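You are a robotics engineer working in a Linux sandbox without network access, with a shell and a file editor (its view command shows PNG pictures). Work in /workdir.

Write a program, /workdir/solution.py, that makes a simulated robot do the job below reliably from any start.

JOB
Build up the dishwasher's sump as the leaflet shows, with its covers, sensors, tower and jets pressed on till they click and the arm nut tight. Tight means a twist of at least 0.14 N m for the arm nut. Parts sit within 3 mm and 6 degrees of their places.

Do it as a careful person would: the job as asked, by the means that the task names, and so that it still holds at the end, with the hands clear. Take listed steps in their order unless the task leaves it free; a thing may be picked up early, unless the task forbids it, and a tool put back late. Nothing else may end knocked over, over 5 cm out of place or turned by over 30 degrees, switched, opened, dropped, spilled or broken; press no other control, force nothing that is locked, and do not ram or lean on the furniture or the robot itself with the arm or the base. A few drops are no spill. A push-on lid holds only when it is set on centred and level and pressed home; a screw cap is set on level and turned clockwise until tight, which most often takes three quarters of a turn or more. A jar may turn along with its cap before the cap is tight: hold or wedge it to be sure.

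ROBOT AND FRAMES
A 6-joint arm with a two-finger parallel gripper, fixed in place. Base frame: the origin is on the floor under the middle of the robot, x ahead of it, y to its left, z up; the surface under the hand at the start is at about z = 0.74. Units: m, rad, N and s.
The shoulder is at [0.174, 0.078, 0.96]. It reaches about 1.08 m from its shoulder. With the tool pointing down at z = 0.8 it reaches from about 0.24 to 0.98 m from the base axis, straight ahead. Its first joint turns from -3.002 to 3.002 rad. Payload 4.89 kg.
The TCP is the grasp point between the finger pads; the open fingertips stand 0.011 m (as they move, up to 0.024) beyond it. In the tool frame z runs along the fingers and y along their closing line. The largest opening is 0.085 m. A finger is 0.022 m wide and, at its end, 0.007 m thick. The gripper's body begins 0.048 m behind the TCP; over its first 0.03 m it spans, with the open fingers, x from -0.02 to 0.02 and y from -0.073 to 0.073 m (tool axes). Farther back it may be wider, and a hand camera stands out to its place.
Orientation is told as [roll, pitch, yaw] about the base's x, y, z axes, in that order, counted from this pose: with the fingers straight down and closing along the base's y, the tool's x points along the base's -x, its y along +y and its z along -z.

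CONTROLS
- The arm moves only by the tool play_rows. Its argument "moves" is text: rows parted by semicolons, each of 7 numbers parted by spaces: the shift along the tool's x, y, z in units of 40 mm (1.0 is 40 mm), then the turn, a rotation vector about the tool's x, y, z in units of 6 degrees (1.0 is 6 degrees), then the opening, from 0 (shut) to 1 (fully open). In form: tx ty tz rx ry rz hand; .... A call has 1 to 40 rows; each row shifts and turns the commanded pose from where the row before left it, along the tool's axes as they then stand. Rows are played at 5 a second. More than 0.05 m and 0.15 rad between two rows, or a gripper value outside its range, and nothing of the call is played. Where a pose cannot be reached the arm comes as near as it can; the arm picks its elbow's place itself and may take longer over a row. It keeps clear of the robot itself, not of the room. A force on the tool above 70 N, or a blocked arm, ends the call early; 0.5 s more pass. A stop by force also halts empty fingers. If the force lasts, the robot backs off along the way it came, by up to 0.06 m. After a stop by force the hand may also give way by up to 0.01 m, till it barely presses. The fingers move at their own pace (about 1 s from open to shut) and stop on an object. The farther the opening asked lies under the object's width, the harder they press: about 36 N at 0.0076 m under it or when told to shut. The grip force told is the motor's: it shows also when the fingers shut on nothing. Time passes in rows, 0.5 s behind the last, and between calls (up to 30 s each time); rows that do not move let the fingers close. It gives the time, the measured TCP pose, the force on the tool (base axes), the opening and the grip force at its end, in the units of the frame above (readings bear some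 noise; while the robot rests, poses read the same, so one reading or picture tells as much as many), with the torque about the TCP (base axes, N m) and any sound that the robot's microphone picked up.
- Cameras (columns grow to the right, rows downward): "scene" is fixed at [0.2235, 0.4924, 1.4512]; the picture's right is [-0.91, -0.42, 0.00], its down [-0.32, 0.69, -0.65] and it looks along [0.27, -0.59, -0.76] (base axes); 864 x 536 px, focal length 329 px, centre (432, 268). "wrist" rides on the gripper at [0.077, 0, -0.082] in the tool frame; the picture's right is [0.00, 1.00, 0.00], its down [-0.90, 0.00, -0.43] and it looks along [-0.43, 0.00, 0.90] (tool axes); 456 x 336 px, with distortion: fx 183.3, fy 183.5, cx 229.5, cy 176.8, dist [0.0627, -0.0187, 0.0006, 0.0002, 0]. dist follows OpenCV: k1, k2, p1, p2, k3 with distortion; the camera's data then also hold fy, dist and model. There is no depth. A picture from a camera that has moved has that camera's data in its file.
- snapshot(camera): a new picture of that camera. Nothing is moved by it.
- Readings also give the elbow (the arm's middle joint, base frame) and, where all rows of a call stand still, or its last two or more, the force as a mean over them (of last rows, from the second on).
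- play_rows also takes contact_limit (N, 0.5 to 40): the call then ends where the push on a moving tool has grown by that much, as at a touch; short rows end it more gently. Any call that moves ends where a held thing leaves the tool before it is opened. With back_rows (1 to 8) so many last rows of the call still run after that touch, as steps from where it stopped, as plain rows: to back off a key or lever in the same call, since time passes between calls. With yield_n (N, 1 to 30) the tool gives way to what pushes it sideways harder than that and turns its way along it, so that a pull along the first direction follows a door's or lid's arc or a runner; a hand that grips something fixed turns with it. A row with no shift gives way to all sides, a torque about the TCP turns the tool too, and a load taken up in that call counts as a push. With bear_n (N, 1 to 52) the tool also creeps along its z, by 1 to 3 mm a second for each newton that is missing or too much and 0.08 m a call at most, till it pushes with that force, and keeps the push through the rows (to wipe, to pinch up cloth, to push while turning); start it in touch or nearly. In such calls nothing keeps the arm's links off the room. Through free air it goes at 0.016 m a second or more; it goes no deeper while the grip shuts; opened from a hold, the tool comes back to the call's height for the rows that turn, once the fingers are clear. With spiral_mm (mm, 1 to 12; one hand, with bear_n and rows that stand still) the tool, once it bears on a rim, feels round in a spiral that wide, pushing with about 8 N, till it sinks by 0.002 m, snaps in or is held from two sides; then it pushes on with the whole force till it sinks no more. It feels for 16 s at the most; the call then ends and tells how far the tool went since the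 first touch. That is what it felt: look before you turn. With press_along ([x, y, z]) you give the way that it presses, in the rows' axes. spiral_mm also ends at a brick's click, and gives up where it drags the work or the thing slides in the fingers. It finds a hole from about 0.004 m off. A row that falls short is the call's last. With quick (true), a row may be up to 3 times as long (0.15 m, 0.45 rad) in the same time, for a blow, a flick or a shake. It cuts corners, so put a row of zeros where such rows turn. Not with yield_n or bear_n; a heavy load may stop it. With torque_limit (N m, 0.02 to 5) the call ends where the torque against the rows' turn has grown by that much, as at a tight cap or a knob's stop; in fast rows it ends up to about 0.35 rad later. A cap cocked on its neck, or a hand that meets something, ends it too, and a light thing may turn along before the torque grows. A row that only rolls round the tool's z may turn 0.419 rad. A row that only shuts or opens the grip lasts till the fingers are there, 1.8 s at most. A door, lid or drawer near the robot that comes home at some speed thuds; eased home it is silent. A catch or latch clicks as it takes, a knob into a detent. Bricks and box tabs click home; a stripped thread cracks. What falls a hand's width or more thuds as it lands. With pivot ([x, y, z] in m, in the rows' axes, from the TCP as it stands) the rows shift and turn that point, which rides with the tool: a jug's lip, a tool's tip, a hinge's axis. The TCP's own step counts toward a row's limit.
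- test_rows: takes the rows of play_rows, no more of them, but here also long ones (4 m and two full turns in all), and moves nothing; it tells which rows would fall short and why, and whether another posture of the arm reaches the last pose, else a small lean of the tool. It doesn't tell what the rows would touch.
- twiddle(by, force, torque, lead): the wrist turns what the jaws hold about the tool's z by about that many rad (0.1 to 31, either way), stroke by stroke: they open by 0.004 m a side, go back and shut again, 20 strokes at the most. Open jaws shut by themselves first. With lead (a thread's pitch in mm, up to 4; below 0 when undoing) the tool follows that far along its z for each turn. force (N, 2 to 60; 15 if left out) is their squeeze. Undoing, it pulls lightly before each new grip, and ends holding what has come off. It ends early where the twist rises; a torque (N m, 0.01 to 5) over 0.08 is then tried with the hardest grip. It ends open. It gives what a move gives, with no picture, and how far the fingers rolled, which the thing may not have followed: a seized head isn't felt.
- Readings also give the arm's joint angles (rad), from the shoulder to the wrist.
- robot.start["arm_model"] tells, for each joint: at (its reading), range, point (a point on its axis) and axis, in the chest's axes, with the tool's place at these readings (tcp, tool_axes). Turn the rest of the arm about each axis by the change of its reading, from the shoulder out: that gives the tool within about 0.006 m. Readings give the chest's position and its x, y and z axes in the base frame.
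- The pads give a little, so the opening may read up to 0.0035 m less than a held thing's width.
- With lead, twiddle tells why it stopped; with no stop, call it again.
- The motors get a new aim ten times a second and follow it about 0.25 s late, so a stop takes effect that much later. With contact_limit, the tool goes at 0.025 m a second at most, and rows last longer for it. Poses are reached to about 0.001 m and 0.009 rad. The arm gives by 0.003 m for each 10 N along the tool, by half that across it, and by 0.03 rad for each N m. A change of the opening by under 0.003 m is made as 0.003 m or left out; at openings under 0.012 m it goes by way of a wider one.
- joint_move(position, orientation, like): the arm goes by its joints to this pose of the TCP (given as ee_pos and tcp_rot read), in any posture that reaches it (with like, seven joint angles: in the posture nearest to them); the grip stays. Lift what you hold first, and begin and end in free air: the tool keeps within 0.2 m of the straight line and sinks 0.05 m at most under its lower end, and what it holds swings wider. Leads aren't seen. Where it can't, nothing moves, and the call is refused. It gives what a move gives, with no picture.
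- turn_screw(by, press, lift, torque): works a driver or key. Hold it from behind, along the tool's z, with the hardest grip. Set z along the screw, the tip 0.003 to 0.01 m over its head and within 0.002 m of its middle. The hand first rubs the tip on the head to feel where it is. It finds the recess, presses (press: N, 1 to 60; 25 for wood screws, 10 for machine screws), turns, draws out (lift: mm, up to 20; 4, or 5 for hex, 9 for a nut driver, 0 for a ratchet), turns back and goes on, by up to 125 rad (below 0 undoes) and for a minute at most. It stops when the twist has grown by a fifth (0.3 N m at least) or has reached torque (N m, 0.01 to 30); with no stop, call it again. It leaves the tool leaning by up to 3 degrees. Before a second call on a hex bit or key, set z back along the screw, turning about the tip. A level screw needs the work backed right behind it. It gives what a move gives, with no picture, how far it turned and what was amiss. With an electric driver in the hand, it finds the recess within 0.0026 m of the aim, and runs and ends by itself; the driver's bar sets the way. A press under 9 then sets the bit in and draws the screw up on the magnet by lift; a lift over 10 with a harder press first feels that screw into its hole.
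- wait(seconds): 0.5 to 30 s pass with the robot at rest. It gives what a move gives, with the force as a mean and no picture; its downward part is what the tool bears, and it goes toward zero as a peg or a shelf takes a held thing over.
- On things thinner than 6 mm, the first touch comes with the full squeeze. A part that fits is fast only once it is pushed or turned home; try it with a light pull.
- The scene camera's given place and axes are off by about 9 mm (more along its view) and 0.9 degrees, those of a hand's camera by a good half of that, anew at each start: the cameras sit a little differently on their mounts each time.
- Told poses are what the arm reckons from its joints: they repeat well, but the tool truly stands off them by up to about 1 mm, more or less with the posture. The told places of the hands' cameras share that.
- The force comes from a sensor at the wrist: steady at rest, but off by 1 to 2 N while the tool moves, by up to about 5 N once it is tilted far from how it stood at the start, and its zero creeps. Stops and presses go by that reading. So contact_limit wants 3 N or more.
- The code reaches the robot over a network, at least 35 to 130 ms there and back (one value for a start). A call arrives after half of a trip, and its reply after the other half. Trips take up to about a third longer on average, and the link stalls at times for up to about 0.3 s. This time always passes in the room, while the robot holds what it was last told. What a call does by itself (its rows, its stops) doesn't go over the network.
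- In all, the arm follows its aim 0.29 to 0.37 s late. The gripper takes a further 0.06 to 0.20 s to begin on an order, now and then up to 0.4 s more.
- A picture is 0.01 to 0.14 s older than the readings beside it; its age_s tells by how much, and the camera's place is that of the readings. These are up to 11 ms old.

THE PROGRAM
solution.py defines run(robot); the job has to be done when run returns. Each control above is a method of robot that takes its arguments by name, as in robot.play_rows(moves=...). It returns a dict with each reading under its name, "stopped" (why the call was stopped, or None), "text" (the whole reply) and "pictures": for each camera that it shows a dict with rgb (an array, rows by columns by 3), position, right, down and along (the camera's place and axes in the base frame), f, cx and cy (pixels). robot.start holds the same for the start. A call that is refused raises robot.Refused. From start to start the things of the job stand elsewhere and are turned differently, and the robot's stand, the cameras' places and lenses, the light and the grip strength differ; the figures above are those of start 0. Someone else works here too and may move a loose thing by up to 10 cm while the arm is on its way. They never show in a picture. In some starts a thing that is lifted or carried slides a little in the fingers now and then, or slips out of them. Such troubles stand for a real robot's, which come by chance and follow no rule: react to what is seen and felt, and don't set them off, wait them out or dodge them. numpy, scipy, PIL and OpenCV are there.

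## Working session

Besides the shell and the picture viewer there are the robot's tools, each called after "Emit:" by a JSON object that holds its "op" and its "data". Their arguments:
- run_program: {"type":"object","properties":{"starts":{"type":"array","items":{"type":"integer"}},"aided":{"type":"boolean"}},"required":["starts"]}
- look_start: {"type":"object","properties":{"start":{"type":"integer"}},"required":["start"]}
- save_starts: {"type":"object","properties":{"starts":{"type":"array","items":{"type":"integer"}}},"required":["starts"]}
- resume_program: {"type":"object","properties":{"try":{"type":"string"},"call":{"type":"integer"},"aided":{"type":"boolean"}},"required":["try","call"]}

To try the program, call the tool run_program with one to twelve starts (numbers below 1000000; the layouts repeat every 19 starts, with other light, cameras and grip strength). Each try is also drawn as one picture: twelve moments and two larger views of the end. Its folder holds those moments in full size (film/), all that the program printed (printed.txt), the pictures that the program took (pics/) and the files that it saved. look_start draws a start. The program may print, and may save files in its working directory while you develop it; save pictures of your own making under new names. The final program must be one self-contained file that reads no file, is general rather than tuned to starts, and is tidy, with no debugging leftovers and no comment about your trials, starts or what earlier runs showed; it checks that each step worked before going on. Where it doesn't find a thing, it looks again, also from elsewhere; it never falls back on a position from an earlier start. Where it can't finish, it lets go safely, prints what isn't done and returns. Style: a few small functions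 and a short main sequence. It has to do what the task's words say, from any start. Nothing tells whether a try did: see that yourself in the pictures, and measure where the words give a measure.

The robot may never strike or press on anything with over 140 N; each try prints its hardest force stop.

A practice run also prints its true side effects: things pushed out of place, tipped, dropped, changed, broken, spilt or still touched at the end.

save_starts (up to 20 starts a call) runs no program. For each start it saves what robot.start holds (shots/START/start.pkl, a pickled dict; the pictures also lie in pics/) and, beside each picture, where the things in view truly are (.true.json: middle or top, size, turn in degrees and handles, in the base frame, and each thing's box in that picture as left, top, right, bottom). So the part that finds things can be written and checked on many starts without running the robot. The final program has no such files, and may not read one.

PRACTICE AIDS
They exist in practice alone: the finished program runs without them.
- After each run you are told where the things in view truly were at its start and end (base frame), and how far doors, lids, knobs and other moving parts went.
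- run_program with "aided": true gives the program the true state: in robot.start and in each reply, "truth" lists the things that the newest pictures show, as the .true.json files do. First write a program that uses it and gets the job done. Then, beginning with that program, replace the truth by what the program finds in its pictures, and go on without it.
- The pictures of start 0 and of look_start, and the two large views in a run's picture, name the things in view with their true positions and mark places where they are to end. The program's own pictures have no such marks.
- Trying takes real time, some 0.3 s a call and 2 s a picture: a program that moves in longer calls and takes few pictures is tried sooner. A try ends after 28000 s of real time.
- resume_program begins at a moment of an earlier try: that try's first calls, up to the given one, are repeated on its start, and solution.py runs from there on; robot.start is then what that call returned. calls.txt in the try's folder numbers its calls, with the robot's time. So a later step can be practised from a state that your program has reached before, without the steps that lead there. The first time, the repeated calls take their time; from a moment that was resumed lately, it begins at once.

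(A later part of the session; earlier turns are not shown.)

```bash
cd /workdir; cat src/6_steps.py src/dev.py
```

```text
# ---------------------------------------------------------------- taking a part

def hunt(cell, part, near):
    """Looks for a part that is not where it was: first round that point, then all over the table."""
    box = cell.box()
    if near is not None:
        views = [cell.look_at(near[0] + x, near[1] + y, 0, 170) for x, y in ((-40, -50), (-40, 50))]
        if cell.identify(views, part, np.clip([near[:2] - 170, near[:2] + 170], *box)):
            return
    views = [cell.look_at(x, y, 0, 190) for x in (box[0, 0] + 110, box[0, 0] + 290) for y in np.linspace(*box[:, 1] + (130, -130), 5)]
    if not cell.identify(views, part, box):
        raise Trouble("it is nowhere to be seen")


def free_spots(cell, part):
    """Places on the bare table in front of the trays, the nearest first."""
    low, high = cell.box()
    spots = np.array(list(product(low[0] + np.array([40, 0]), np.arange(low[1] + 240, high[1] - 240, 50), [6])), float)
    spots = spots[distance(cell.standing(part), spots + (0, 0, 1e3)) > 0]
    room = np.min([np.hypot(*(spots - thing.place[:3, 3])[:, :2].T) - thing.shape.radius for thing in cell.standing(part)
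                   if thing not in cell.trays], 0)
    order = np.argsort(np.hypot(*(spots - part.place[:3, 3])[:, :2].T) + 50 * np.maximum(part.shape.radius + 45 - room, 0))
    return spots[order[:2], :2]


def goals_for(cell, part):
    """Where the part may go next, as (cost, place, home): its seat, or else a spot where it is better to take."""
    goals = [(0, cell.seat_of(part, turn), True) for turn in range(0, 360, part.period or 15)]
    rests = [(15, 0, 0)] + [(30, pitch, height) for pitch, height in part.shape.rests() if pitch < 120 and tilt(part.place) > 20]
    for (x, y), (cost, pitch, height), yaw in product(free_spots(cell, part), rests, range(0, 360, 30)):
        goals.append((cost, frame(x, y, height, yaw, pitch), False))
    return goals


def plan(cell, part, avoid):
    return choose_grip(part, cell.arm, cell.standing(part) + [cell.leaflet], goals_for(cell, part), avoid)


def look_closely(cell, part):
    """Corrects the places of the part and its neighbours from above; tells whether it was still where it had been."""
    arm, near = cell.arm, middle(part)
    views, guess = [cell.look()], frame(*near[:2], 0, heading(part.place))
    score, place = max(best_fit(views, part, guess, cell.ground(), 12, enough=0.7), snug(views, part, [part.place], [], 4), key=lambda fit: fit[0])
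    if score > POOR_MATCH and tilt(place) > 20:
        hover(cell, part, for_viewing(np.array([*near, arm.pose[3] - 70 * np.sign(arm.pose[3] + 0.1), 0])))
        views.append(cell.look())
        score, place = best_fit(views, part, guess, cell.ground(), 12, enough=0.7)
    print("  close", part.name, round(score, 2), place[:3, 3].round(1), round(heading(place), 1), round(tilt(place)), "shift", (middle(part, place) - middle(part)).round(1))  # dev
    if score < POOR_MATCH:
        if not cell.identify(views[-1:], part, np.clip([near[:2] - 130, near[:2] + 130], *cell.box())):
            hunt(cell, part, near)
        return False
    part.place = place
    for other in cell.standing(part):
        if other.seat and not other.fitted and np.linalg.norm(middle(other) - near) < 70:
            better = refine(views, other.shape, other.place, SLIDE)
            other.place = better if match(views, other, better) > CLEAR_MATCH else other.place
    return np.linalg.norm(middle(part) - near) < 3.5


def for_viewing(pose):
    """The pose with the camera no lower than the reach asks."""
    poses = [np.array([*pose[:4], lean]) for lean in np.linspace(max(pose[4], 0), pose[4], 5)]
    return next(filter(reachable, poses), pose)


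def clear_above(cell, part, pose):
    """The pose, raised till the fingers can open and shut freely over the part."""
    pose = raised(pose, top_of(part) + 35 + 0.1 * abs(pose[4]))
    while min(clearance(cell.standing(), pose, gap) for gap in (20, 45, 65, 85)) < 5:
        pose[2] += 4
    return pose


def hover(cell, part, pose):
    pose = clear_above(cell, part, pose)
    if apart(pose, cell.arm.pose).max() > 4:
        cell.travel(pose)


def approach(cell, part, avoid):
    """Hovers over the part until it is seen lying still under the hand; returns the grip for it."""
    for _ in range(6):
        grip = plan(cell, part, avoid) if tilt(part.place) < 20 else None
        cell.arm.opening = max(grip.opening, 45) if grip else FULL_GAP
        hover(cell, part, for_viewing(grip.pose if grip else np.array([*middle(part), 35, 0])))
        if look_closely(cell, part):
            grip = plan(cell, part, avoid)
            if not grip:
                raise Trouble("the hand has no room to take it")
            hover(cell, part, grip.pose)
            return grip
    raise Trouble("it does not stay where it was seen")


def holds(arm, part):
    return -4.2 < arm.gap - part.grip.width < 2.5


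def squeeze(arm, part):
    arm.grip(part.grip.width - (12 if part.clicks or part.name == NUT or part.shape.radius > 60 else 6))


def take(cell, part, grip):
    arm, part.grip = cell.arm, grip
    if arm.opening != grip.opening:
        arm.grip(grip.opening)
    for force in (6, 8):
        if not arm.feel_down(grip.pose, force) or arm.pose[2] < grip.pose[2] + 2:
            break
    else:
        raise Trouble("the fingers met something on the way down")
    squeeze(arm, part)
    if not holds(arm, part):
        raise Trouble("the fingers did not get hold of it")
    cell.held = part
    grip.hold[:3, 3] += (grip.pose[:3] - arm.pose[:3]) @ arm.tool[:3, :3] * (1, 0, 1)


def let_go(cell, part):
    """Opens the fingers a little and draws them up off the part."""
    arm = cell.arm
    part.place, cell.held = arm.tool @ part.grip.hold, None
    arm.ease()
    arm.grip(part.grip.width + 7)
    arm.move((clear_above(cell, part, arm.pose), SLOW))


# ---------------------------------------------------------------- fitting a part

def assembly(cell):
    """The shape of the sump with all that is on it."""
    prisms, holes = [cell.sump.shape.prisms], [cell.sump.shape.holes]
    for part in cell.parts:
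        if part.fitted:
            x, y, z = part.seat
            prisms.append(part.shape.prisms + (z, z, 0, x, y, 0, 0, 0))
            holes.append(part.shape.holes + (z, z, 0, x, y, 0, 0, 0))
    return Shape(np.vstack(prisms), np.vstack(holes))


def refit_sump(cell, view):
    """Corrects the place of the sump and of all on it; returns the change."""
    built = replace(cell.sump, shape=assembly(cell))
    place = refine([view], built.shape, scan([view], built, built.place, 4, 1)[1], SLIDE_AND_TURN)
    score = agreement([view], built.shape, place)[0]
    print("  sump", round(score, 2), (place[:2, 3] - built.place[:2, 3]).round(1), round(heading(place) - heading(built.place), 2))  # dev
    if score < 0.22:
        place = max(place, find_sump([view], built, place[:2, 3]), key=lambda place: agreement([view], built.shape, place)[0])
    change = place @ np.linalg.inv(built.place)
    for thing in [cell.sump] + [part for part in cell.parts if part.fitted]:
        thing.place = change @ thing.place
    return change


def check_hold(cell, view):
    """Sees whether the part still sits in the fingers as it was taken."""
    arm, part = cell.arm, cell.held
    if not holds(arm, part):
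        raise Trouble("it slipped out of the fingers")
    place = arm.tool @ part.grip.hold
    axes = arm.tool[:3, :3].T
    ways = np.array([(*axes[0], 0, 0, 0), (*axes[2], 0, 0, 0), (0, 0, 0, *axes[1])] + [(0, 0, 0, 0, 0, 1)] * bool(part.period))
    seen = refine([view], part.shape, scan([view], part, place, 8, 1, axes[[0, 2]])[1], ways)
    print("  hold", part.name, round(match([view], part, place), 2), round(match([view], part, seen), 2), ((middle(part, seen) - middle(part, place)) @ axes.T).round(1), round(tilt(seen), 1), round(wrap(heading(seen) - heading(place)), 1))  # dev
    view.cover(carry(place, part.shape.corners))


def bring_over_seat(cell, part, goal):
    """Carries the part over its seat and finds that anew; returns the seat's place."""
    for _ in range(3):
        cell.travel(for_viewing(pose_of(goal @ np.linalg.inv(part.grip.hold))))
        view, before = cell.look(), goal
        check_hold(cell, view)
        goal = refit_sump(cell, view) @ goal
        if part.name in JETS:
            refit_spray_arm(cell, view)
            goal[:2, 3] = cell.seat_of(part)[:2, 3]
        if np.linalg.norm(goal[:3, 3] - before[:3, 3]) < 6:
            return goal
    raise Trouble("the sump does not stay where it was seen")


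def lower(cell, part, goal):
    """Lowers the held part onto the goal by touch, trying round about where it catches on a rim."""
    arm = cell.arm
    pose, guided = pose_of(goal @ np.linalg.inv(part.grip.hold)), part.entry - goal[2, 3]
    if abs(pose[4] - arm.pose[4]) > 3:
        cell.travel(pose)
    height, bottom = pose[2] + guided + 5, pose[2] + (-3 if part.clicks or part.name == NUT else 0.7)
    for shift in ROUND_ABOUT:
        aim = np.array([*carry(frame(*pose[:4]), np.array([*shift, 0])), *pose[3:]])
        arm.move(*[(raised(arm.pose, height), SLOW)] * int(arm.pose[2] < height), (raised(aim, height), SLOW))
        for force in (5, 8, 12):
            touched = arm.feel_down(raised(aim, bottom), force)
            print("  lowered", part.name, shift, force, round(arm.pose[2] - pose[2], 1))  # dev
            if not touched or arm.pose[2] < pose[2] + 2.2:
                break
        if part.clicks and arm.pose[2] < pose[2] + guided - 1:
            arm.press(25)
        if arm.clicked or arm.pose[2] < pose[2] + np.clip(guided - 3, 7, 9):
            return
        height = arm.pose[2] + 3.5
    raise Trouble("it does not go down into its place")


def push_home(cell, part):
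    """Presses on the top of the part, or of what is on it, with the shut fingers; tells whether it clicked."""
    arm, nut = cell.arm, cell.part(NUT)
    cap = nut if part.name == TOWER and nut.fitted else part
    top = np.array([*cap.place[:2, 3], top_of(cap) + finger_reach(0)])
    poses = [np.array([*top, yaw, 0]) for yaw in arm.pose[3] + np.array([0, 45, -45, 90, -90, 180])]
    pose = min(filter(reachable, poses), key=lambda pose: tightness(clearance(cell.standing(cap), pose, 0)))
    arm.opening, arm.clicked = 0, False
    cell.travel(raised(pose, pose[2] + 14))
    arm.feel_down(raised(pose, pose[2] - 4))
    if arm.pose[2] > pose[2] - 3.5:
        arm.press(58)
    print("  pushed", part.name, round(arm.pose[2] - pose[2], 1), arm.clicked)  # dev
    arm.move((clear_above(cell, cap, pose), SLOW))
    return arm.clicked


def mend(cell):
    """Presses home again what was heard to pop off: the tower first, then the parts nearest to the hand."""
    arm = cell.arm
    for _ in range(3):
        if arm.popped:
            suspects = [part for part in cell.parts if part.fitted and part.clicks and part.name not in JETS]
            suspects.sort(key=lambda part: np.linalg.norm(middle(part) - arm.pose[:3]) * (part.name != TOWER))
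            arm.popped = False
            any(push_home(cell, part) for part in suspects[:1 if cell.part(TOWER).fitted else 2])


def tighten(cell, nut):
    """Spins the nut down under the fingertips, whose push keeps the tower from tipping or turning, until it is tight."""
    arm, reach = cell.arm, finger_reach(12)
    pose = np.array([*nut.place[:2, 3], top_of(nut) + reach + 2, 0, 0])
    pose[3] = posture(pose)[1] + 160
    arm.opening = 12
    arm.move((raised(pose, arm.pose[2]), SLOW))
    for _ in range(10):
        arm.move((pose, SLOW))
        zero = arm.twist  # dev
        stopped = not arm.play([arm.row(arm.sink(4) + (0, 0, 4))] * 3 + [arm.row(roll=23)] * 13, bear_n=30, torque_limit=0.18)
        nut.place[2, 3] = arm.pose[2] - reach - nut.shape.height
        print("X spin", round(nut.place[2, 3], 1), arm.load().round(1), round(arm.twist - zero, 2), round(arm.joints[-1]), arm.popped, stopped)  # dev
        if nut.place[2, 3] < 111.6:  # dev
            out = []  # dev
            if arm.joints[-1] > 100: arm.play([arm.row((0, 0, 8))] * 2 + [arm.row(roll=-23)] * 3 + [arm.row((0, 0, -4))])  # dev
            for push in (30, 30, 30, 30, 45, 45, 45):  # dev
                arm.play([arm.row(roll=3)] * 2, bear_n=push); out.append(round(arm.twist - zero, 2))  # dev
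            print("X tight", out); stopped = True  # dev
        pose[2] = top_of(nut) + reach + 2
        arm.play([arm.row((0, 0, 11))] * 2 + [arm.row()])
        arm.aim = arm.tool
        if stopped and nut.place[2, 3] < 112.5:
            return arm.move((clear_above(cell, nut, arm.pose), SLOW))
        arm.play([arm.row(roll=-23)] * int((arm.joints[-1] + 165) // 23))
    raise Failure("the nut does not come tight")


def refit_spray_arm(cell, view):
    """Sees how far the spray arm is turned against the sump, and takes the jets on it along."""
    spinner = cell.part(SPRAY_ARM)
    tries = [scan([view], spinner, cell.seat_of(spinner, skew), 2, 1) for skew in cell.skew + np.arange(-90, 90, 1.5)]
    place = refine([view], spinner.shape, max(tries, key=lambda found: found[0])[1], SLIDE_AND_TURN)
    cell.skew += wrap(heading(place) - heading(cell.sump.place) - cell.skew, 180)
    print("  skew", round(cell.skew, 2), round(agreement([view], spinner.shape, place)[0], 2), (place[:2, 3] - cell.sump.place[:2, 3]).round(1))  # dev
    spinner.place = cell.seat_of(spinner, cell.skew)
    for jet in cell.parts:
        if jet.name in JETS and jet.place is not None and jet.place[2, 3] > 100 and jet is not cell.held:
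            jet.place = cell.seat_of(jet)


def astride(cell, skew, z, turn):
    """The hand's pose astride that blade of the spray arm which has free room below it."""
    place = cell.sump.place @ frame(yaw=wrap(skew, 180)) @ frame(90, 0, z)
    return np.array([*place[:3, 3], wrap(heading(place) + turn), 0])


def turn_spray_arm(cell, goal):
    """Leads the spray arm round to that turn against the sump, with the fingers loosely round a blade."""
    arm = cell.arm
    turn = min((0, 180), key=lambda turn: max(abs(posture(astride(cell, skew, 113, turn))[2]) for skew in (cell.skew, goal)))
    for _ in range(5):
        arm.opening = 50
        cell.travel(astride(cell, cell.skew, 170, turn))
        view = cell.look()
        refit_sump(cell, view)
        refit_spray_arm(cell, view)
        if abs(wrap(cell.skew - goal, 180)) < 0.7:
            return
        path = np.linspace(wrap(cell.skew, 180), goal, 8)
        arm.move((astride(cell, path[0], 150, turn), FAST), (astride(cell, path[0], 135, turn), SLOW))
        if not arm.feel_down(astride(cell, path[0], 116, turn), 4):
            arm.grip(33)
            arm.move(*[(astride(cell, skew, 116, turn), 5) for skew in path[1:]])
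            arm.grip(28)
            arm.grip(45)
            cell.skew += goal - path[0]
        arm.move((raised(arm.pose, 160), 2 * SLOW))
    raise Trouble("the spray arm does not stay as it is turned")


def backed(pose, way):
    return np.array([*carry(hand_frame(pose), np.array([0, 0, -way])), *pose[3:]])


def pinch_plan(cell, jet):
    """A turn of the spray arm, and a pose of the hand on its side with the jet and the blade between the pads."""
    things = [thing for thing in cell.standing(jet) if thing.name not in (SPRAY_ARM, *JETS) or not thing.fitted]
    now = wrap(cell.skew, 180)

    def crowding(skew, slant, roll):
        tip = cell.sump.place @ frame(yaw=cell.skew + skew - now) @ frame(*jet.seat)
        inward = heading(tip) + 180 * (jet.seat[0] > 0)
        pose = backed(np.array([*tip[:2, 3], 108, wrap(inward + slant - roll), 0, roll]), 10)
        way = [pose, backed(pose, 25), *(raised(backed(pose, 50), z) for z in (108, 140, 200, 260, 380))]
        if not all(map(reachable, way)):
            return np.inf, None
        room = min(clearance(things + [cell.leaflet], step, PINCH_GAP) for step in way)
        return tightness(room - 3) + abs(fifth_joint(pose) + 70) / 100, (skew, pose)

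    options = product((now, *range(-80, 81, 20)), range(-90, 91, 10), (90, -90))
    return cheapest([(2 * (skew != now) + abs(skew) / 40, skew, *rest) for skew, *rest in options], crowding)[1]


def pinch_home(cell, jet):
    """Squeezes the jet onto its stud, as a push from above would lever the tower off; tells whether it clicked."""
    arm, (skew, pose) = cell.arm, pinch_plan(cell, jet)
    if abs(wrap(skew - cell.skew, 180)) > 0.7:
        turn_spray_arm(cell, skew)
    ready, upright = backed(pose, 50), within_reach([*pose[:2], 380, 0, 0])
    arm.opening, arm.clicked = PINCH_GAP, False
    cell.travel(upright)
    arm.swing(raised(ready, 380))
    if arm.glide(raised(ready, 150), FAST) and arm.glide(ready, SLOW) and arm.glide(pose, 5, contact_limit=4):
        cell.look()  # dev
        zero = arm.force  # dev
        arm.play([[0] * 6 + [gap] for gap in (36, 32, 29, 26, 22, 15, 0, 0, 0)])
        print("X pinch", pose.round(), arm.clicked, arm.popped, round(arm.gap, 1), (arm.force - zero).round(1), round(arm.tool[2, 3], 1))  # dev
        cell.look()  # dev
        arm.grip(PINCH_GAP)
    arm.glide(ready, SLOW)
    arm.glide(raised(ready, 380), FAST)
    arm.swing(upright)
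    return arm.clicked


def sits_right(cell, part, least):
    """Looks whether the part is in its seat and turned the right way, with edges that agree at least so well."""
    view, fits = cell.look(), []
    seat = min((cell.seat_of(part, turn) for turn in range(0, 360, part.period or 360)),
               key=lambda seat: abs(wrap(heading(seat) - heading(part.place))))
    for span, penalty in ((1, 0), (10, 0.12)):
        tries = [scan([view], part, turned(seat, yaw), span, 1) for yaw in (range(-15, 16, 3) if part.period else [0])]
        place = refine([view], part.shape, max(tries, key=lambda found: found[0])[1], SLIDE_AND_TURN if part.period else SLIDE)
        fits.append((agreement([view], part.shape, place)[0] - penalty, change_between(seat, place), penalty))
    score, off, wide = max(fits, key=lambda fit: fit[0])
    print("  seated", part.name, round(score, 2), off[[0, 1, 5]].round(1), wide)  # dev
    there = score > least and (not wide or np.hypot(*off[:2]) < 2.4)
    part.place = turned(seat, off[5]) if there else seat @ nudged(np.eye(4), off)
    return there and (abs(off[5]) < 3.5 or part.name == SPRAY_ARM)


def fit(cell, part, goal):
    """Sets the held part into its seat and makes it fast there."""
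    arm = cell.arm
    goal = bring_over_seat(cell, part, goal)
    arm.clicked = False
    if part.name in JETS:
        pose = pose_of(goal @ np.linalg.inv(part.grip.hold))
        arm.move((raised(pose, pose[2] + 13), SLOW))
        arm.move((raised(pose, pose[2] + 4), 2))
        cell.look()  # dev
    else:
        lower(cell, part, goal)
    for _ in range(7 * (part.name == NUT)):
        arm.bear(12, roll=30)
    let_go(cell, part)
    part.place = goal
    if part.name == NUT:
        tighten(cell, part)
        part.fitted = True
    elif part.clicks and arm.clicked and not arm.popped:
        part.fitted = True
    else:
        settle(cell, part, 0.1)


def settle(cell, part, least):
    """Counts the part as fitted if it is seen in its seat and, where it has to, clicks home there."""
    if cell.arm.popped and not cell.arm.clicked and cell.part(TOWER).fitted:
        mend(cell)
    if not sits_right(cell, part, least):
        raise Trouble("it does not sit right")
    if part.clicks and not (pinch_home if part.name in JETS else push_home)(cell, part):
        raise Trouble("it does not click home")
    part.fitted = True


def set_aside(cell, part, goal):
    pose = pose_of(goal @ np.linalg.inv(part.grip.hold))
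    cell.travel(pose)
    cell.arm.move((raised(pose, pose[2] + 12), SLOW))
    cell.arm.feel_down(raised(pose, pose[2] - 4), 4)
    let_go(cell, part)
    part.place = goal


def recover(cell):
    """Gets the hand free and empty after a step that failed."""
    arm, part = cell.arm, cell.held
    arm.ease()
    if part and holds(arm, part):
        part.place = arm.tool @ part.grip.hold
        return set_aside(cell, part, frame(*free_spots(cell, part)[0], 0, heading(part.place)))
    if part:
        part.place, cell.held = None, None
    arm.grip(max(arm.opening, arm.gap + 6))
    arm.move((raised(arm.pose, arm.pose[2] + 30), SLOW))


def install(cell, part):
    """Takes the part and fits it, trying anew after whatever goes wrong."""
    avoid, near = [], None
    for _ in range(8):
        grip = None
        try:
            if near is not None:
                recover(cell)
            if part.place is None:
                hunt(cell, part, near)
            near = None
            grip = approach(cell, part, avoid)
            print("  grip", part.name, grip.pose.round(1), grip.opening, grip.home, pose_of(grip.goal @ np.linalg.inv(grip.hold)).round(), grip.hold[:3, 3].round(1))  # dev
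            take(cell, part, grip)
            (fit if grip.home else set_aside)(cell, part, grip.goal)
        except Trouble as trouble:
            print(f"{part.name}: {trouble}")
            avoid += [grip.pose[3]] if grip and not cell.held else []
            near = cell.arm.pose[:3]
        if part.fitted:
            mend(cell)
            return turn_spray_arm(cell, 0) if part.name in (NUT, JETS[-1]) else None
    raise Failure(f"the {part.name} could not be fitted")


def run(robot):
    cell = Cell(robot)
    try:
        survey(cell)
        for part in cell.parts:
            install(cell, part)
        print("The sump is built up.")
    except (Trouble, Failure, robot.Refused) as trouble:
        print(f"Stopped: {trouble}. Not fitted: {', '.join(part.name for part in cell.parts if not part.fitted)}.")
    with suppress(Trouble, robot.Refused):
        recover(cell)
        cell.arm.move((raised(cell.arm.pose, max(cell.arm.pose[2], 230)), 2 * SLOW))


_run = run
np.set_printoptions(suppress=True, legacy='1.25')
_cells, _init = [], Cell.__init__


def _new(self, robot):
    _init(self, robot); _cells.append(self)


Cell.__init__ = _new


def _state():
    c = _cells[-1]
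    return dict(mount=c.mount.copy(), gain=c.gain.copy(), sump=c.sump.place, trays=[t.place for t in c.trays], fixtures=[t.place for t in c.fixtures],
                leaflet=c.leaflet and (c.leaflet.place, c.leaflet.shape.prisms), parts={p.name: (p.place, p.fitted) for p in c.parts},
                held=c.held and (c.held.name, c.held.grip.hold.copy(), c.held.grip.width))


class _Spy:
    def __init__(s, robot):
        import time
        s.states = {}
        s.robot, s.start, s.Refused, s.rec, s.t0, s.clock = robot, robot.start, robot.Refused, [('start', {}, robot.start)], time.time(), 0

    def __getattr__(s, name):
        def call(**kw):
            import time, pickle
            r = getattr(s.robot, name)(**kw)
            s.rec.append((name, kw, r))
            if name == 'snapshot' and _cells: s.states[len(s.rec) - 1] = _state()
            s.clock = r.get('clock', s.clock)
            skip = ('clock', 'ee_pos', 'tcp_rot', 'force:', 'wrist_torque', 'finger_gap', 'gripper_force', 'joint', 'elbow', 'chest', 'mean force')
            extra = ' | '.join(l[:110] for l in r['text'].split('\n') if not l.startswith(skip))
            opts = {k: v for k, v in kw.items() if k != 'moves'}
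            if 'ee_pos' in r:
                print('   #%d t%.0f w%.0f %s n%d %s p(%.1f %.1f %.1f) y%.0f l%.0f F%s T%.3f g%.1f/%.0f %s' % (len(s.rec) - 1, s.clock, time.time() - s.t0, name[:4], kw.get('moves', '').count(';') + 1, opts or '',
                      r['ee_pos'][0] * 1e3, r['ee_pos'][1] * 1e3, r['ee_pos'][2] * 1e3 - 740, np.degrees(r['tcp_rot'][2]), np.degrees(r['tcp_rot'][1]), r['force'], r['wrist_torque'][2], r['finger_gap'] * 1e3, r['gripper_force'], extra))
            else:
                print('   #%d %s' % (len(s.rec) - 1, name))
            return r
        return call


def run(robot):
    import sys, pickle, traceback, time
    out = sys.stdout
    sys.stdout = open('log.txt', 'w', buffering=1)
    spy = _Spy(robot)
    try:
        _run(spy)
    except Exception:
        traceback.print_exc(file=sys.stdout)
    finally:
        pickle.dump(spy.rec, open('rec.pkl', 'wb')); pickle.dump(spy.states, open('states.pkl', 'wb'))
        sys.stdout.close(); sys.stdout = out
        lines = [l for l in open('log.txt') if not l.startswith('  ')]
        print('sim %.0f wall %.0f' % (spy.clock, time.time() - spy.t0), ''.join(lines[-2:])[-200:])
```

```bash
cd /workdir; cat dv.py tmp/brief.py tmp/tr.py log.sh tmp/exp4.py tmp/plan.py; ls runs; du -sh runs; ls -la runs/019_1 runs/019_5; df -h . | tail -1; nproc; free -g
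```

```text
import pickle,glob,time,sys
for f in ('0_head','1_shapes','1b_parts','2_vision','2b_search','3_arm','4_plan','5_cell','6_steps'): exec(open(f'/workdir/src/{f}.py').read())
np.set_printoptions(suppress=True,precision=2,linewidth=170)
def grid(ims,n):
    ims=list(ims)
    while len(ims)%n: ims.append(np.zeros_like(ims[0]))
    return np.vstack([np.hstack(ims[i:i+n]) for i in range(0,len(ims),n)])
def snaps(run):
    rec=pickle.load(open(f'/workdir/runs/{run}/rec.pkl','rb')); out=[]
    class R: start=rec[0][2]
    a=Arm(R)
    for i,(n,k,r) in enumerate(rec):
        if 'ee_pos' in r: a.read(r)
        if n=='snapshot': out.append((r['pictures'][k['camera']],a.tool,a.gap,r.get('truth'),i))
    return out
def mkview(s,mount=np.zeros(6),gain=np.ones(3)):
    v=View(s[0],s[1],s[2],mount,gain); v.truth=s[3]; v.call=s[4]; return v
def tplace(t):
    c=np.array(t['centre'])*1000-TABLE
    return frame(c[0],c[1],t['foot_top_z'][0]*1000-740,t['yaw'])
def crop(v,shape,place,size=400,label='',dots=True,pad=1.25,gain=1.15):
    c=v.project(carry(place,shape.corners)); m=(c.max(0)+c.min(0))/2; h=(c.max(0)-c.min(0)).max()/2*pad+6; k=size/2/h
    A=np.array([[k,0,size/2-k*m[0]],[0,k,size/2-k*m[1]]])
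    im=cv2.warpAffine(v.rgb[:,:,::-1].copy(),A,(size,size),flags=cv2.INTER_CUBIC); im=(np.clip(im/255*gain,0,1)**0.75*255).astype(np.uint8)
    if dots:
        for p in v.edges(shape,place)[1]: cv2.circle(im,tuple(np.round(A@[*p,1]).astype(int)),1,(0,255,0) ,-1)
    cv2.putText(im,label,(3,14),0,0.5,(0,255,255)); return im
CAL=pickle.load(open('/workdir/tmp/cal.pkl','rb'))
def old_views(run,names=None):
    c=np.load('/workdir/tmp/c0.npy'); m=np.r_[c[:3]*1000+(0,0,0.2),np.degrees(c[3:6])]; out=[]
    for i,p in enumerate(pickle.load(open(f'/workdir/runs/{run}/shots.pkl','rb'))):
        if p['cam']!='wrist' or (names and not names(i,p['name'])): continue
        T=np.eye(4); T[:3,:3]=p['R']; T[:3,3]=p['p']*1000-TABLE
        v=View(p,T,85,m,np.ones(3)); v.truth=p['truth']; v.name=p['name']; out.append(v)
    return out
def tr(v,n): return [t for t in v.truth if t['name']==n]
import copy
def cut(v,shape,place,pad=30):
    c=v.project(carry(place,shape.corners)); a=np.maximum(c.min(0)-pad,0).astype(int); b=np.minimum(c.max(0)+pad,(912,672)).astype(int); w=copy.copy(v)
    for k in ('rgb','slope','lines','soft_lines','free'): setattr(w,k,getattr(v,k)[a[1]:b[1],a[0]:b[0]].copy())
    w.lens=v.lens[0],v.lens[1]-a; return w
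PARTS={p.name:p for p in parts()}; PARTS['short spray arm']=PARTS['spray arm']; PARTS['end jet']=PARTS['first end jet']; PARTS['dishwasher sump']=sump()
STARTS=(2,3,4,5,8,10,11,12,13,14,16,18)
def plate_gain(w,sp):
    pts=carry(sp,np.array([(x,y,20.) for x in range(-90,70,8) for y in (-48,48,-55,55,80)]))
    c=np.median(sample(w.rgb,w.project(pts))[w.shows(pts)],0); return c.mean()/c
import io,contextlib
def offline(s,ident=True):
    S=snaps(f'011_start{s}'); sp,m=CAL[s]; gain=plate_gain(mkview(S[4],m),sp)
    rec=pickle.load(open(f'/workdir/runs/011_start{s}/rec.pkl','rb'))
    class R: start=rec[0][2]
    cell=Cell(R); V=[mkview(S[k],m,gain) for k in range(8)]; cell.mount,cell.gain=m,gain
    T={t['name']:t for sn in S[:8][::-1] for t in sn[3]}; o=tplace(T['diverter disc'])[:2,3]-(818,-145)
    cell.trays=[replace(tray(),place=frame(*(o+c))) for c in ((710,-120),(710,480))]; cell.sump.place=sp; cell.fixtures=[replace(holders(),place=cell.trays[0].place)]
    cell.leaflet=Thing("leaflet", Shape([(0, 310, 0, 50, 0, 50, 300)]), place=frame(o[0]+710 + 172, o[1]+180, 0, 0, 15))
    if ident:
      with contextlib.redirect_stdout(io.StringIO()):
        identify_all(cell,V[1:])
    return cell,V,S,T
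import re
def runlog(run):
    """mount, sump place, gain, snapshots by call, list of (tag, name, last snapshot call)"""
    txt=open(f'/workdir/runs/{run}/log.txt').read()
    g=re.findall(r'calibrated \[([^]]*)\] \[([^]]*)\] (\S+)',txt)[-1]
    m=np.array(g[0].split(),float); sp=frame(*map(float,g[1].split()),0,float(g[2]))
    S={s[4]:s for s in snaps(run)}; ev=[]; last=None; cal=None
    for l in txt.split('\n'):
        k=re.match(r'   #(\d+) snapshot',l)
        if k: last=int(k.group(1))
        if 'calibrated' in l: cal=last
        k=re.match(r'  (close|hold|seated|identify) ([a-z ]+?) [\d\[]',l)
        if k: ev.append((k.group(1),k.group(2),last))
    gain=plate_gain(mkview(S[cal],m),sp)
    return m,sp,gain,S,ev
import sys,re,itertools
for run in sys.argv[1:]:
    out=[]; cur=''
    for l in open(f'/workdir/runs/{run}/log.txt'):
        l=l.rstrip()
        k=re.match(r'  grip ([a-z ]+?) \[',l)
        if k: cur=k.group(1)
        n=re.match(r'   #(\d+)',l)
        if n: call=n.group(1)
        h=re.search(r'heard: ([^|]*)',l)
        if h and h.group(1).strip()!='snap': out.append(f'#{call} [{cur}] {h.group(1).strip()}')
        if 'passed its limit' in l: out.append(f'#{call} [{cur}] FORCE')
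        if not l.startswith(' '): out.append((f'#{call} ' if 'nowhere' not in l else '')+l[:60])
        k=re.match(r'  lowered ([a-z ]+?) (\(.*\)) 5 ',l)
        if k and k.group(2)!='(0, 0)': out.append(f'{k.group(1)} search')
        k=re.match(r'  close ([a-z ]+?) (\d\S*) .* shift \[(.*)\]',l)
        if k and (float(k.group(2))<0.3 or max(abs(float(x)) for x in k.group(3).split())>3.5): out.append(f'#{call} moved {k.group(1)}')
    print(run,' | '.join(k+(f' x{n}' if n>1 else '') for k,n in ((k,len(list(g))) for k,g in itertools.groupby(out))))
import pickle,sys,numpy as np
run,a,b=sys.argv[1],int(sys.argv[2]),int(sys.argv[3]); names=sys.argv[4:]
rec=pickle.load(open(f'/workdir/runs/{run}/rec.pkl','rb'))
last=None
for i in range(a,min(b+1,len(rec))):
    n,k,r=rec[i]
    T=r.get('truth') or []
    s=' '.join(f"{t['name'][:9]}({t['centre'][0]*1e3:.1f} {t['centre'][1]*1e3:.1f} {t['foot_top_z'][0]*1e3-740:.1f}-{t['foot_top_z'][1]*1e3-740:.1f} y{t['yaw']:.0f})" for t in T if any(x in t['name'] for x in names))
    if s!=last: print(i,n[:4],s)
    last=s
R=${1:-$(ls -d runs/*|tail -1)}; sed 's/stopped in row/ST/; s/mean force: \[[^]]*\]//; s/the force on the tool changed by as much as was asked//; s/; the commanded pose now lies.*got//' $R/log.txt | cut -c1-${2:-200}

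def show_truth(cell, tag):
    r = cell.robot.snapshot(camera="scene")
    print("X", tag, round(heading(cell.sump.place), 1), [(t['name'][:11], round(t['foot_top_z'][0]*1000-740), t['yaw'], t['tilt']) for t in r['truth'] if t['name'] in ('spray tower','short spray arm','arm nut') or 'jet' in t['name']])


def run(robot):
    cell = Cell(robot); arm = cell.arm
    survey(cell)
    for name in [TOWER, "arm bearing", SPRAY_ARM, NUT, *JETS]:
        install(cell, cell.part(name))
        if name in (NUT, *JETS): show_truth(cell, name)
    nut = cell.part(NUT)
    pose = np.array([*nut.place[:2, 3], 111 + 4 + finger_reach(30), 0, 0]); pose[3] = posture(pose)[1]
    arm.opening = 42; cell.travel(raised(pose, 170)); arm.feel_down(pose); arm.popped = False
    arm.grip(18); arm.bear(8); z = arm.twist; out = []
    for i in range(8):
        arm.bear(8, roll=5); out.append(round(arm.twist - z, 2))
    print("X grip twist", out, arm.popped); arm.grip(42); arm.move((raised(pose, 200), SLOW)); show_truth(cell, "end")
exec(open('/workdir/dv.py').read())
for s in map(int,sys.argv[1:]):
    t0=time.time(); cell,V,S,T=offline(s); T['spray arm']=T.get('short spray arm'); out=['%.0fs'%(time.time()-t0)]
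    for p in cell.parts:
        t0=time.time(); t=T.get(p.name)
        try:
            if p.place is None: raise Trouble('none')
            e=np.hypot(*(carry(p.place,np.array([0,0,p.shape.height/2]))[:2]-np.array(t['centre'][:2])*1000)) if t else 0
            g=plan(cell,p,[])
            if not g: raise Trouble('no room T%.0f'%tilt(p.place))
            put=pose_of(g.goal@np.linalg.inv(g.hold)); th=cell.standing(p)+[cell.leaflet]; c=clearance(th+[p],g.pose,g.opening),clearance(th,put,g.width+6)
            if g.pose[4] or not g.home or min(c)<2 or e>2.5 or tilt(p.place)>1 or g.opening-g.width<10: out.append('%s e%.0f T%.0f y%.0f l%.0f o%.0f>y%.0f l%.0f %sc%.1f/%.1f %.1fs'%(p.name,e,tilt(p.place),g.pose[3],g.pose[4],g.opening-g.width,put[3],put[4],'' if g.home else 'SPOT ',*c,time.time()-t0))
        except Trouble as e: out.append(p.name+' '+str(e))
        p.place=cell.seat_of(p); p.fitted=True
    print(s,' | '.join(out),flush=True)
002_start1
003_start0
004_start0
005_start0
006_start0
007_start0
008_start1
008_start6
008_start7
008_start9
009_start0
010_start0
011_start10
011_start11
011_start12
011_start13
011_start14
011_start16
011_start18
011_start2
011_start3
011_start4
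011_start5
011_start8
012_start0
013_start0
013_start10
013_start3
014_start0
014_start1
014_start10
014_start11
014_start12
014_start2
014_start4
014_start5
014_start6
014_start7
014_start8
014_start9
015_start0
015_start1
015_start10
015_start11
015_start12
015_start2
015_start4
015_start5
015_start6
016_start0
016_start1
016_start11
016_start12
016_start5
016_start6
017_start0
017_start12
017_start6
018_start0
018_start1
018_start11
018_start12
018_start16
018_start2
018_start5
018_start6
018_start7
018_start9
019_start0
019_start1
019_start12
019_start16
019_start2
019_start5
019_start6
019_start7
1.2G	runs
/dev/vda        252G  2.6G   79G   4% /
2
               total        used        free      shared  buff/cache   available
Mem:               3           0           3           0           0           3
Swap:              0           0           0ls: cannot access 'runs/019_1': No such file or directory
ls: cannot access 'runs/019_5': No such file or directory
```

```bash
cd /workdir; ls -la runs/019_start1 runs/019_start5 runs/014_start7 runs/014_start4 runs/015_start4; python tmp/brief.py 019_start1 019_start5; ./log.sh runs/019_start1 170 | tail -120
```

```text
runs/014_start4:
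total 32512
drwxr-xr-x  2 agent agent     4096 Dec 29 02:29 .
drwxr-xr-x 78 agent agent     4096 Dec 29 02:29 ..
-rw-r--r--  1 agent agent     8438 Jan  1  1970 calls.txt
-rw-r--r--  1 agent agent  1737558 Jan  1  1970 film.png
-rw-r--r--  1 agent agent    51299 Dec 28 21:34 log.txt
-rw-r--r--  1 agent agent      109 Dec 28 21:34 printed.txt
-rw-r--r--  1 agent agent 31335796 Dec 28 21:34 rec.pkl
-rw-r--r--  1 agent agent    71512 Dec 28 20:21 solution.py
-rw-r--r--  1 agent agent    58347 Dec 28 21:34 states.pkl

runs/014_start7:
total 1844
drwxr-xr-x  2 agent agent    4096 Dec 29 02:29 .
drwxr-xr-x 78 agent agent    4096 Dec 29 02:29 ..
-rw-r--r--  1 agent agent    7850 Jan  1  1970 calls.txt
-rw-r--r--  1 agent agent 1680040 Jan  1  1970 film.png
-rw-r--r--  1 agent agent   36070 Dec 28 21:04 log.txt
-rw-r--r--  1 agent agent     397 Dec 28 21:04 printed.txt
-rw-r--r--  1 agent agent   71512 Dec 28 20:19 solution.py
-rw-r--r--  1 agent agent   72703 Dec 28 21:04 states.pkl

runs/015_start4:
total 17412
drwxr-xr-x  2 agent agent     4096 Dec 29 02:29 .
drwxr-xr-x 78 agent agent     4096 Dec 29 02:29 ..
-rw-r--r--  1 agent agent     1858 Jan  1  1970 calls.txt
-rw-r--r--  1 agent agent  1714506 Jan  1  1970 film.png
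-rw-r--r--  1 agent agent    10120 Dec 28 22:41 log.txt
-rw-r--r--  1 agent agent      107 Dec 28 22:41 printed.txt
-rw-r--r--  1 agent agent 15989318 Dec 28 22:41 rec.pkl
-rw-r--r--  1 agent agent    75273 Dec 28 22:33 solution.py
-rw-r--r--  1 agent agent    16307 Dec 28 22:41 states.pkl

runs/019_start1:
total 13228
drwxr-xr-x  2 agent agent     4096 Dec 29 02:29 .
drwxr-xr-x 78 agent agent     4096 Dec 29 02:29 ..
-rw-r--r--  1 agent agent     1704 Jan  1  1970 calls.txt
-rw-r--r--  1 agent agent  1601001 Jan  1  1970 film.png
-rw-r--r--  1 agent agent    10551 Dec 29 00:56 log.txt
-rw-r--r--  1 agent agent      129 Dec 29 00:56 printed.txt
-rw-r--r--  1 agent agent 11813659 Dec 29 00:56 rec.pkl
-rw-r--r--  1 agent agent    79806 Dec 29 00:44 solution.py
-rw-r--r--  1 agent agent    14461 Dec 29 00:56 states.pkl

runs/019_start5:
total 26232
drwxr-xr-x  2 agent agent     4096 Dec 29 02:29 .
drwxr-xr-x 78 agent agent     4096 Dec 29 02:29 ..
-rw-r--r--  1 agent agent     3201 Jan  1  1970 calls.txt
-rw-r--r--  1 agent agent  1786698 Jan  1  1970 film.png
-rw-r--r--  1 agent agent    16320 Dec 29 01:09 log.txt
-rw-r--r--  1 agent agent      106 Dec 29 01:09 printed.txt
-rw-r--r--  1 agent agent 24923767 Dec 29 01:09 rec.pkl
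-rw-r--r--  1 agent agent    79806 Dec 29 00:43 solution.py
-rw-r--r--  1 agent agent    29166 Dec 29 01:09 states.pkl
019_start1 #71 [arm nut] pop | #84 [arm nut] FORCE | #84 X spin 118.9 [-1.1  0.   0.8] -0.02 -160 True True | #85 Traceback (most recent call last): | #85 ValueError: operands could not be broadcast together with sh
019_start5 #84 X spin 117.5 [-4.6 -1.6 28.5] 0.02 139 False False | #85 arm nut: it slipped out of the fingers | #93 [arm nut] pop | #93 arm nut: it slipped out of the fingers | #101 moved arm nut | #103 moved arm nut | #107 moved arm nut | #110 arm nut: the hand has no room to take it | #114 arm nut: the hand has no room to take it | #118 moved arm nut | #120 moved arm nut | #123 moved arm nut | #125 moved arm nut | #127 moved arm nut | #127 arm nut: it does not stay where it was seen | #132 arm nut: the hand has no room to take it | #140 arm nut: the hand has no room to take it | #144 moved arm nut | #146 moved arm nut | #152 moved arm nut | #154 moved arm nut | #155 arm nut: the hand has no room to take it | #155 Traceback (most recent call last): | #155 <run_path>.Failure: the arm nut could not be fitted
  identify drain cover [(0.8, [830.0, 5.0, 4.0], 0)]
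  identify flood float [(0.8, [755.0, 65.0, 4.0], 0)]
  identify valve cap [(0.62, [911.0, -206.0, 0.0], 0), (0.53, [701.0, 496.0, 4.0], 0)]
  identify arm nut [(0.72, [702.0, 497.0, 4.0], 0), (0.48, [701.0, 203.0, 35.0], 90)]
  identify drain rotor [(0.59, [816.0, 85.0, 4.0], 0)]
  identify arm bearing [(0.76, [718.0, 597.0, 4.0], 0), (0.48, [654.0, 240.0, 33.0], 90), (0.46, [660.0, 234.0, 33.0], 90)]
  identify soil sensor [(0.75, [726.0, -53.0, 4.0], 0)]
  identify diverter gear [(0.53, [918.0, -117.0, 4.0], 0)]
  identify check valve [(0.69, [780.0, -35.0, 4.0], 0)]
  identify float stop [(0.57, [854.0, -205.0, 0.0], 0)]
  identify first end jet [(0.76, [675.0, 74.0, 4.0], 0), (0.65, [690.0, -15.0, 4.0], 0)]
  identify second end jet [(0.65, [690.0, -15.0, 4.0], 0)]
  identify heat probe [(0.5, [793.0, -86.0, 11.0], 90)]
   #23 t53 w235 play n8  p(916.6 52.3 126.8) y-0 l0 F[0.1, -0.4, 0.4] T0.010 g45.2/0 
   #24 snapshot
  close spray tower 0.59 [915.5  52.3   4. ] -0.0 0 shift [-0.7 -0.1  0. ]
  grip spray tower [915.5  52.3  59.6   0.    0. ] 38 True [742. 284.  88.   5.   0.] [ 0.   0.  55.6]
   #25 t55 w241 play n1  p(916.7 52.0 126.9) y-0 l0 F[0.0, -0.7, 0.3] T0.000 g38.5/0 
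   #26 t59 w255 play n18 {'contact_limit': 6} p(916.6 52.2 59.8) y-0 l0 F[0.1, -0.3, 0.1] T0.030 g38.5/0 
   #27 t61 w266 play n1  p(916.6 52.2 59.8) y0 l0 F[0.4, -0.3, 0.4] T0.000 g25.5/42 
   #28 t64 w282 play n12  p(743.7 284.3 123.1) y5 l0 F[0.6, -0.7, -0.3] T0.010 g25.5/42 
   #29 snapshot
  hold spray tower 0.28 0.3 [ 0.5 -0.  -1.1] 1.1 0.0
  sump 0.53 [-0.2 -0.2] 0.04
   #30 t66 w291 play n3  p(743.6 284.0 104.7) y5 l0 F[0.5, -0.2, -0.3] T0.020 g25.5/42 
   #31 t68 w301 play n6 {'contact_limit': 5} p(743.7 283.8 88.9) y5 l0 F[0.1, -0.2, 0.9] T0.010 g25.5/42 ST 6: ; the commanded pose now lies on the ro
  lowered spray tower (0, 0) 5 1.1
   #32 t69 w309 play n3  p(743.7 284.1 88.7) y5 l0 F[0.0, -1.2, 10.3] T0.010 g25.5/42 
   #33 t70 w316 play n3  p(743.3 284.1 87.8) y5 l0 F[-2.1, 0.4, 18.2] T0.030 g25.5/42 heard: snap
   #34 t72 w323 play n3  p(743.3 284.1 87.8) y5 l-0 F[0.6, 1.8, 6.0] T0.010 g25.5/42 
   #35 t73 w330 play n3  p(743.3 284.1 87.8) y5 l-0 F[2.9, -1.8, 2.8] T0.040 g25.5/42 
   #36 t74 w335 play n1  p(742.4 284.9 86.6) y5 l-0 F[0.6, -0.8, 0.3] T0.000 g32.8/0 
   #37 t76 w342 play n7  p(742.3 284.5 155.3) y5 l-0 F[0.6, -0.3, -0.5] T-0.030 g32.8/0 
   #38 t82 w360 play n21  p(717.2 597.1 45.7) y0 l0 F[0.7, -0.2, 0.5] T0.010 g44.7/0 
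   #39 snapshot
  close arm bearing 0.75 [718.  597.2   4. ] -0.0 0 shift [ 0.5 -0.3  0. ]
  grip arm bearing [718.  597.2  29.1   0.    0. ] 39 True [742. 284. 113.   5.   0.] [ 0.   0.  25.1]
   #40 t83 w366 play n1  p(717.2 597.1 45.8) y0 l0 F[0.4, -0.2, 0.5] T0.020 g38.7/0 
   #41 t85 w371 play n5 {'contact_limit': 6} p(718.3 597.1 29.0) y0 l0 F[0.3, -0.1, 0.3] T0.010 g38.7/0 
   #42 t86 w378 play n1  p(718.3 597.2 29.3) y0 l0 F[0.5, -0.1, 0.7] T-0.010 g24.8/28 
   #43 t90 w396 play n15  p(742.2 284.1 158.1) y5 l-0 F[0.5, 0.4, -0.3] T0.010 g24.8/27 
   #44 snapshot
  hold arm bearing 0.33 0.33 [-0.7 -0.   0.5] 1.3 0.0
  sump 0.56 [0.2 0.2] -0.03
   #45 t91 w403 play n2  p(742.0 284.2 151.8) y5 l-0 F[0.2, -0.4, 0.6] T0.020 g24.8/27 
   #46 t94 w418 play n11 {'contact_limit': 5} p(742.1 284.4 113.8) y5 l-0 F[0.1, -0.2, 0.2] T0.010 g24.8/27 
  lowered arm bearing (0, 0) 5 0.5
   #47 t95 w422 play n1  p(742.1 284.4 113.8) y5 l-0 F[0.2, -0.1, 0.4] T0.010 g32.8/0 
   #48 t97 w427 play n4  p(741.9 284.2 150.2) y5 l-0 F[0.6, 0.1, 0.0] T-0.010 g32.8/0 
   #49 snapshot
  seated arm bearing 0.3 [-0.   0.3  0. ] 0
   #50 t105 w453 play n33  p(797.8 668.4 64.6) y180 l40 F[-1.0, -3.0, 0.3] T0.290 g50.0/0 
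   #51 snapshot
  close spray arm 0.75 [809.1 668.    4. ] -0.0 0 shift [-1.  -0.2  0. ]
  grip spray arm [797.8 668.   30.8 180.   40. ] 50 True [741. 296. 121.  95.  40.] [-8.6 -0.  27.8]
   #52 t108 w468 play n10 {'contact_limit': 6} p(797.9 667.9 30.2) y180 l40 F[-1.0, -3.2, 0.0] T0.300 g50.0/0 
   #53 t110 w476 play n1  p(797.8 668.0 30.1) y-180 l40 F[-1.6, -3.6, 0.2] T0.330 g44.0/42 
   #54 t114 w496 play n17  p(741.1 296.0 158.6) y95 l40 F[-2.4, -1.9, -0.4] T0.270 g44.0/42 
   #55 snapshot
  hold spray arm 0.57 0.63 [ 0.5 -0.  -0.3] 0.6 0.1
  sump 0.46 [0.4 1. ] -0.01
   #56 t115 w503 play n2  p(741.9 296.9 152.1) y95 l40 F[-2.5, -2.5, 0.1] T0.290 g44.0/42 
   #57 t117 w511 play n9 {'contact_limit': 5} p(741.8 296.7 144.9) y95 l40 F[-2.7, -2.3, -0.3] T0.220 g44.0/41 ST 5: ; the commanded pose now lies on the ro
  lowered spray arm (0, 0) 5 24.8
   #58 t119 w524 play n7 {'contact_limit': 8} p(741.6 296.5 121.5) y95 l40 F[-4.4, -4.6, 0.9] T0.210 g44.0/42 
  lowered spray arm (0, 0) 8 1.4
   #59 t120 w530 play n1  p(741.6 296.5 121.5) y94 l40 F[-2.3, -2.3, 0.6] T0.260 g50.8/0 
   #60 t122 w536 play n5  p(741.8 297.1 157.4) y94 l40 F[-2.0, -2.5, -0.3] T0.200 g50.8/0 
   #61 snapshot
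  seated spray arm 0.49 [ 1.   0.7 -0.8] 0
   #62 t126 w549 play n15  p(702.1 497.4 54.7) y90 l0 F[0.5, -0.7, 0.1] T0.030 g44.7/0 
   #63 snapshot
  close arm nut 0.64 [701.7 497.4   4. ] -0.0 0 shift [0.1 0.1 0. ]
   #64 t130 w561 play n14  p(701.8 497.7 54.6) y75 l0 F[0.1, -0.5, 0.6] T0.020 g44.7/0 
  grip arm nut [701.7 497.4  30.3  75.    0. ] 43 True [742. 285. 147. 155.   0.] [ 0.   0.  26.3]
   #65 t131 w566 play n1  p(701.7 497.7 54.7) y75 l0 F[0.1, -0.7, 0.4] T0.020 g42.0/0 
   #66 t134 w572 play n7 {'contact_limit': 6} p(702.4 497.9 30.0) y75 l0 F[0.2, -0.3, 0.5] T-0.010 g42.0/0 
   #67 t135 w578 play n1  p(702.4 497.9 30.0) y75 l0 F[0.6, -0.3, 0.5] T-0.010 g29.5/42 
   #68 t139 w592 play n16  p(742.0 285.5 158.3) y155 l0 F[0.4, -0.2, -0.2] T-0.020 g29.5/42 
   #69 snapshot
  hold arm nut 0.53 0.73 [-2.1 -0.   2.8] 3.2 0.0
  sump 0.44 [-0.2 -0.8] -0.33
   #70 t140 w598 play n2  p(741.5 285.0 152.0) y154 l0 F[0.3, -0.4, 0.2] T-0.010 g29.5/42 
   #71 t142 w604 play n3 {'contact_limit': 5} p(741.9 284.6 148.1) y154 l0 F[0.6, -1.2, -0.5] T-0.020 g29.5/42 heard: pop | ST 3: ; the commanded pose now lies on the ro
  lowered arm nut (0, 0) 5 1.6
   #72 t143 w611 play n3  p(742.0 284.8 147.4) y125 l-0 F[-0.7, -1.1, 8.1] T0.020 g29.5/41 
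   #73 t144 w618 play n3  p(741.8 284.8 147.2) y94 l-0 F[0.4, -0.7, 11.3] T0.020 g29.5/42 
   #74 t146 w626 play n3  p(742.4 284.3 147.0) y64 l-0 F[-0.1, -0.2, 11.5] T0.030 g29.5/42 
   #75 t147 w633 play n3  p(742.3 284.8 146.9) y34 l-0 F[1.0, -0.6, 11.6] T0.030 g29.5/42 
   #76 t148 w641 play n3  p(742.3 284.3 146.8) y4 l-0 F[0.5, -2.0, 12.0] T0.030 g29.5/42 
   #77 t150 w648 play n3  p(742.4 284.3 146.7) y-26 l-0 F[0.4, -2.4, 11.8] T0.000 g29.5/42 
   #78 t151 w655 play n3  p(741.8 284.2 146.5) y-56 l-0 F[-0.1, -1.9, 11.9] T0.020 g29.5/41 
   #79 t152 w661 play n3  p(741.7 283.7 146.6) y-56 l0 F[1.0, 0.2, 4.7] T0.000 g29.5/42 
   #80 t154 w667 play n1  p(741.7 283.8 146.6) y-56 l0 F[0.6, 0.0, -0.1] T0.010 g37.2/0 
   #81 t156 w671 play n4  p(741.8 283.9 170.5) y-56 l0 F[0.3, -0.1, 0.0] T-0.010 g37.2/0 
   #82 t162 w684 play n29  p(742.0 283.8 170.8) y172 l-0 F[0.6, -0.2, 0.2] T0.000 g12.5/0 
   #83 t163 w687 play n2  p(742.0 283.6 162.3) y172 l-0 F[0.8, -0.5, 1.0] T0.010 g12.5/0 
   #84 t164 w692 play n16 {'bear_n': 30, 'torque_limit': 0.18} p(742.7 283.8 158.3) y172 l-0 F[-0.3, -0.5, 1.8] T-0.010 g12.5/0 stops so far: 1, the hardest at 70 N | ST 
X spin 118.9 [-1.1  0.   0.8] -0.02 -160 True True
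   #85 t166 w696 play n3  p(742.6 283.6 179.9) y172 l-0 F[0.6, -0.4, -0.1] T-0.010 g12.5/0 heard: snap | stops so far: 1, the hardest at 70 N
Traceback (most recent call last):
  File "solution.py", line 1591, in run
    _run(spy)
    ~~~~^^^^^
  File "solution.py", line 1530, in run
    install(cell, cell.part(name))
    ~~~~~~~^^^^^^^^^^^^^^^^^^^^^^^
  File "solution.py", line 1497, in install
    (fit if grip.home else set_aside)(cell, part, grip.goal)
    ~~~~~~~~~~~~~~~~~~~~~~~~~~~~~~~~~^^^^^^^^^^^^^^^^^^^^^^^
  File "solution.py", line 1442, in fit
    tighten(cell, part)
    ~~~~~~~^^^^^^^^^^^^
  File "solution.py", line 1317, in tighten
    arm.play([arm.row(roll=-23)] * int((arm.joints[-1] + 165) // 23))
    ~~~~~~~~^^^^^^^^^^^^^^^^^^^^^^^^^^^^^^^^^^^^^^^^^^^^^^^^^^^^^^^^^
  File "solution.py", line 704, in play
    moves = ";".join(" ".join(f"{value:.5f}" for value in row) for row in batch / (40, 40, 40, 6, 6, 6, FULL_GAP))
                                                                          ~~~~~~^~~~~~~~~~~~~~~~~~~~~~~~~~~~~~~~~
ValueError: operands could not be broadcast together with shapes (0,) (7,) 
```

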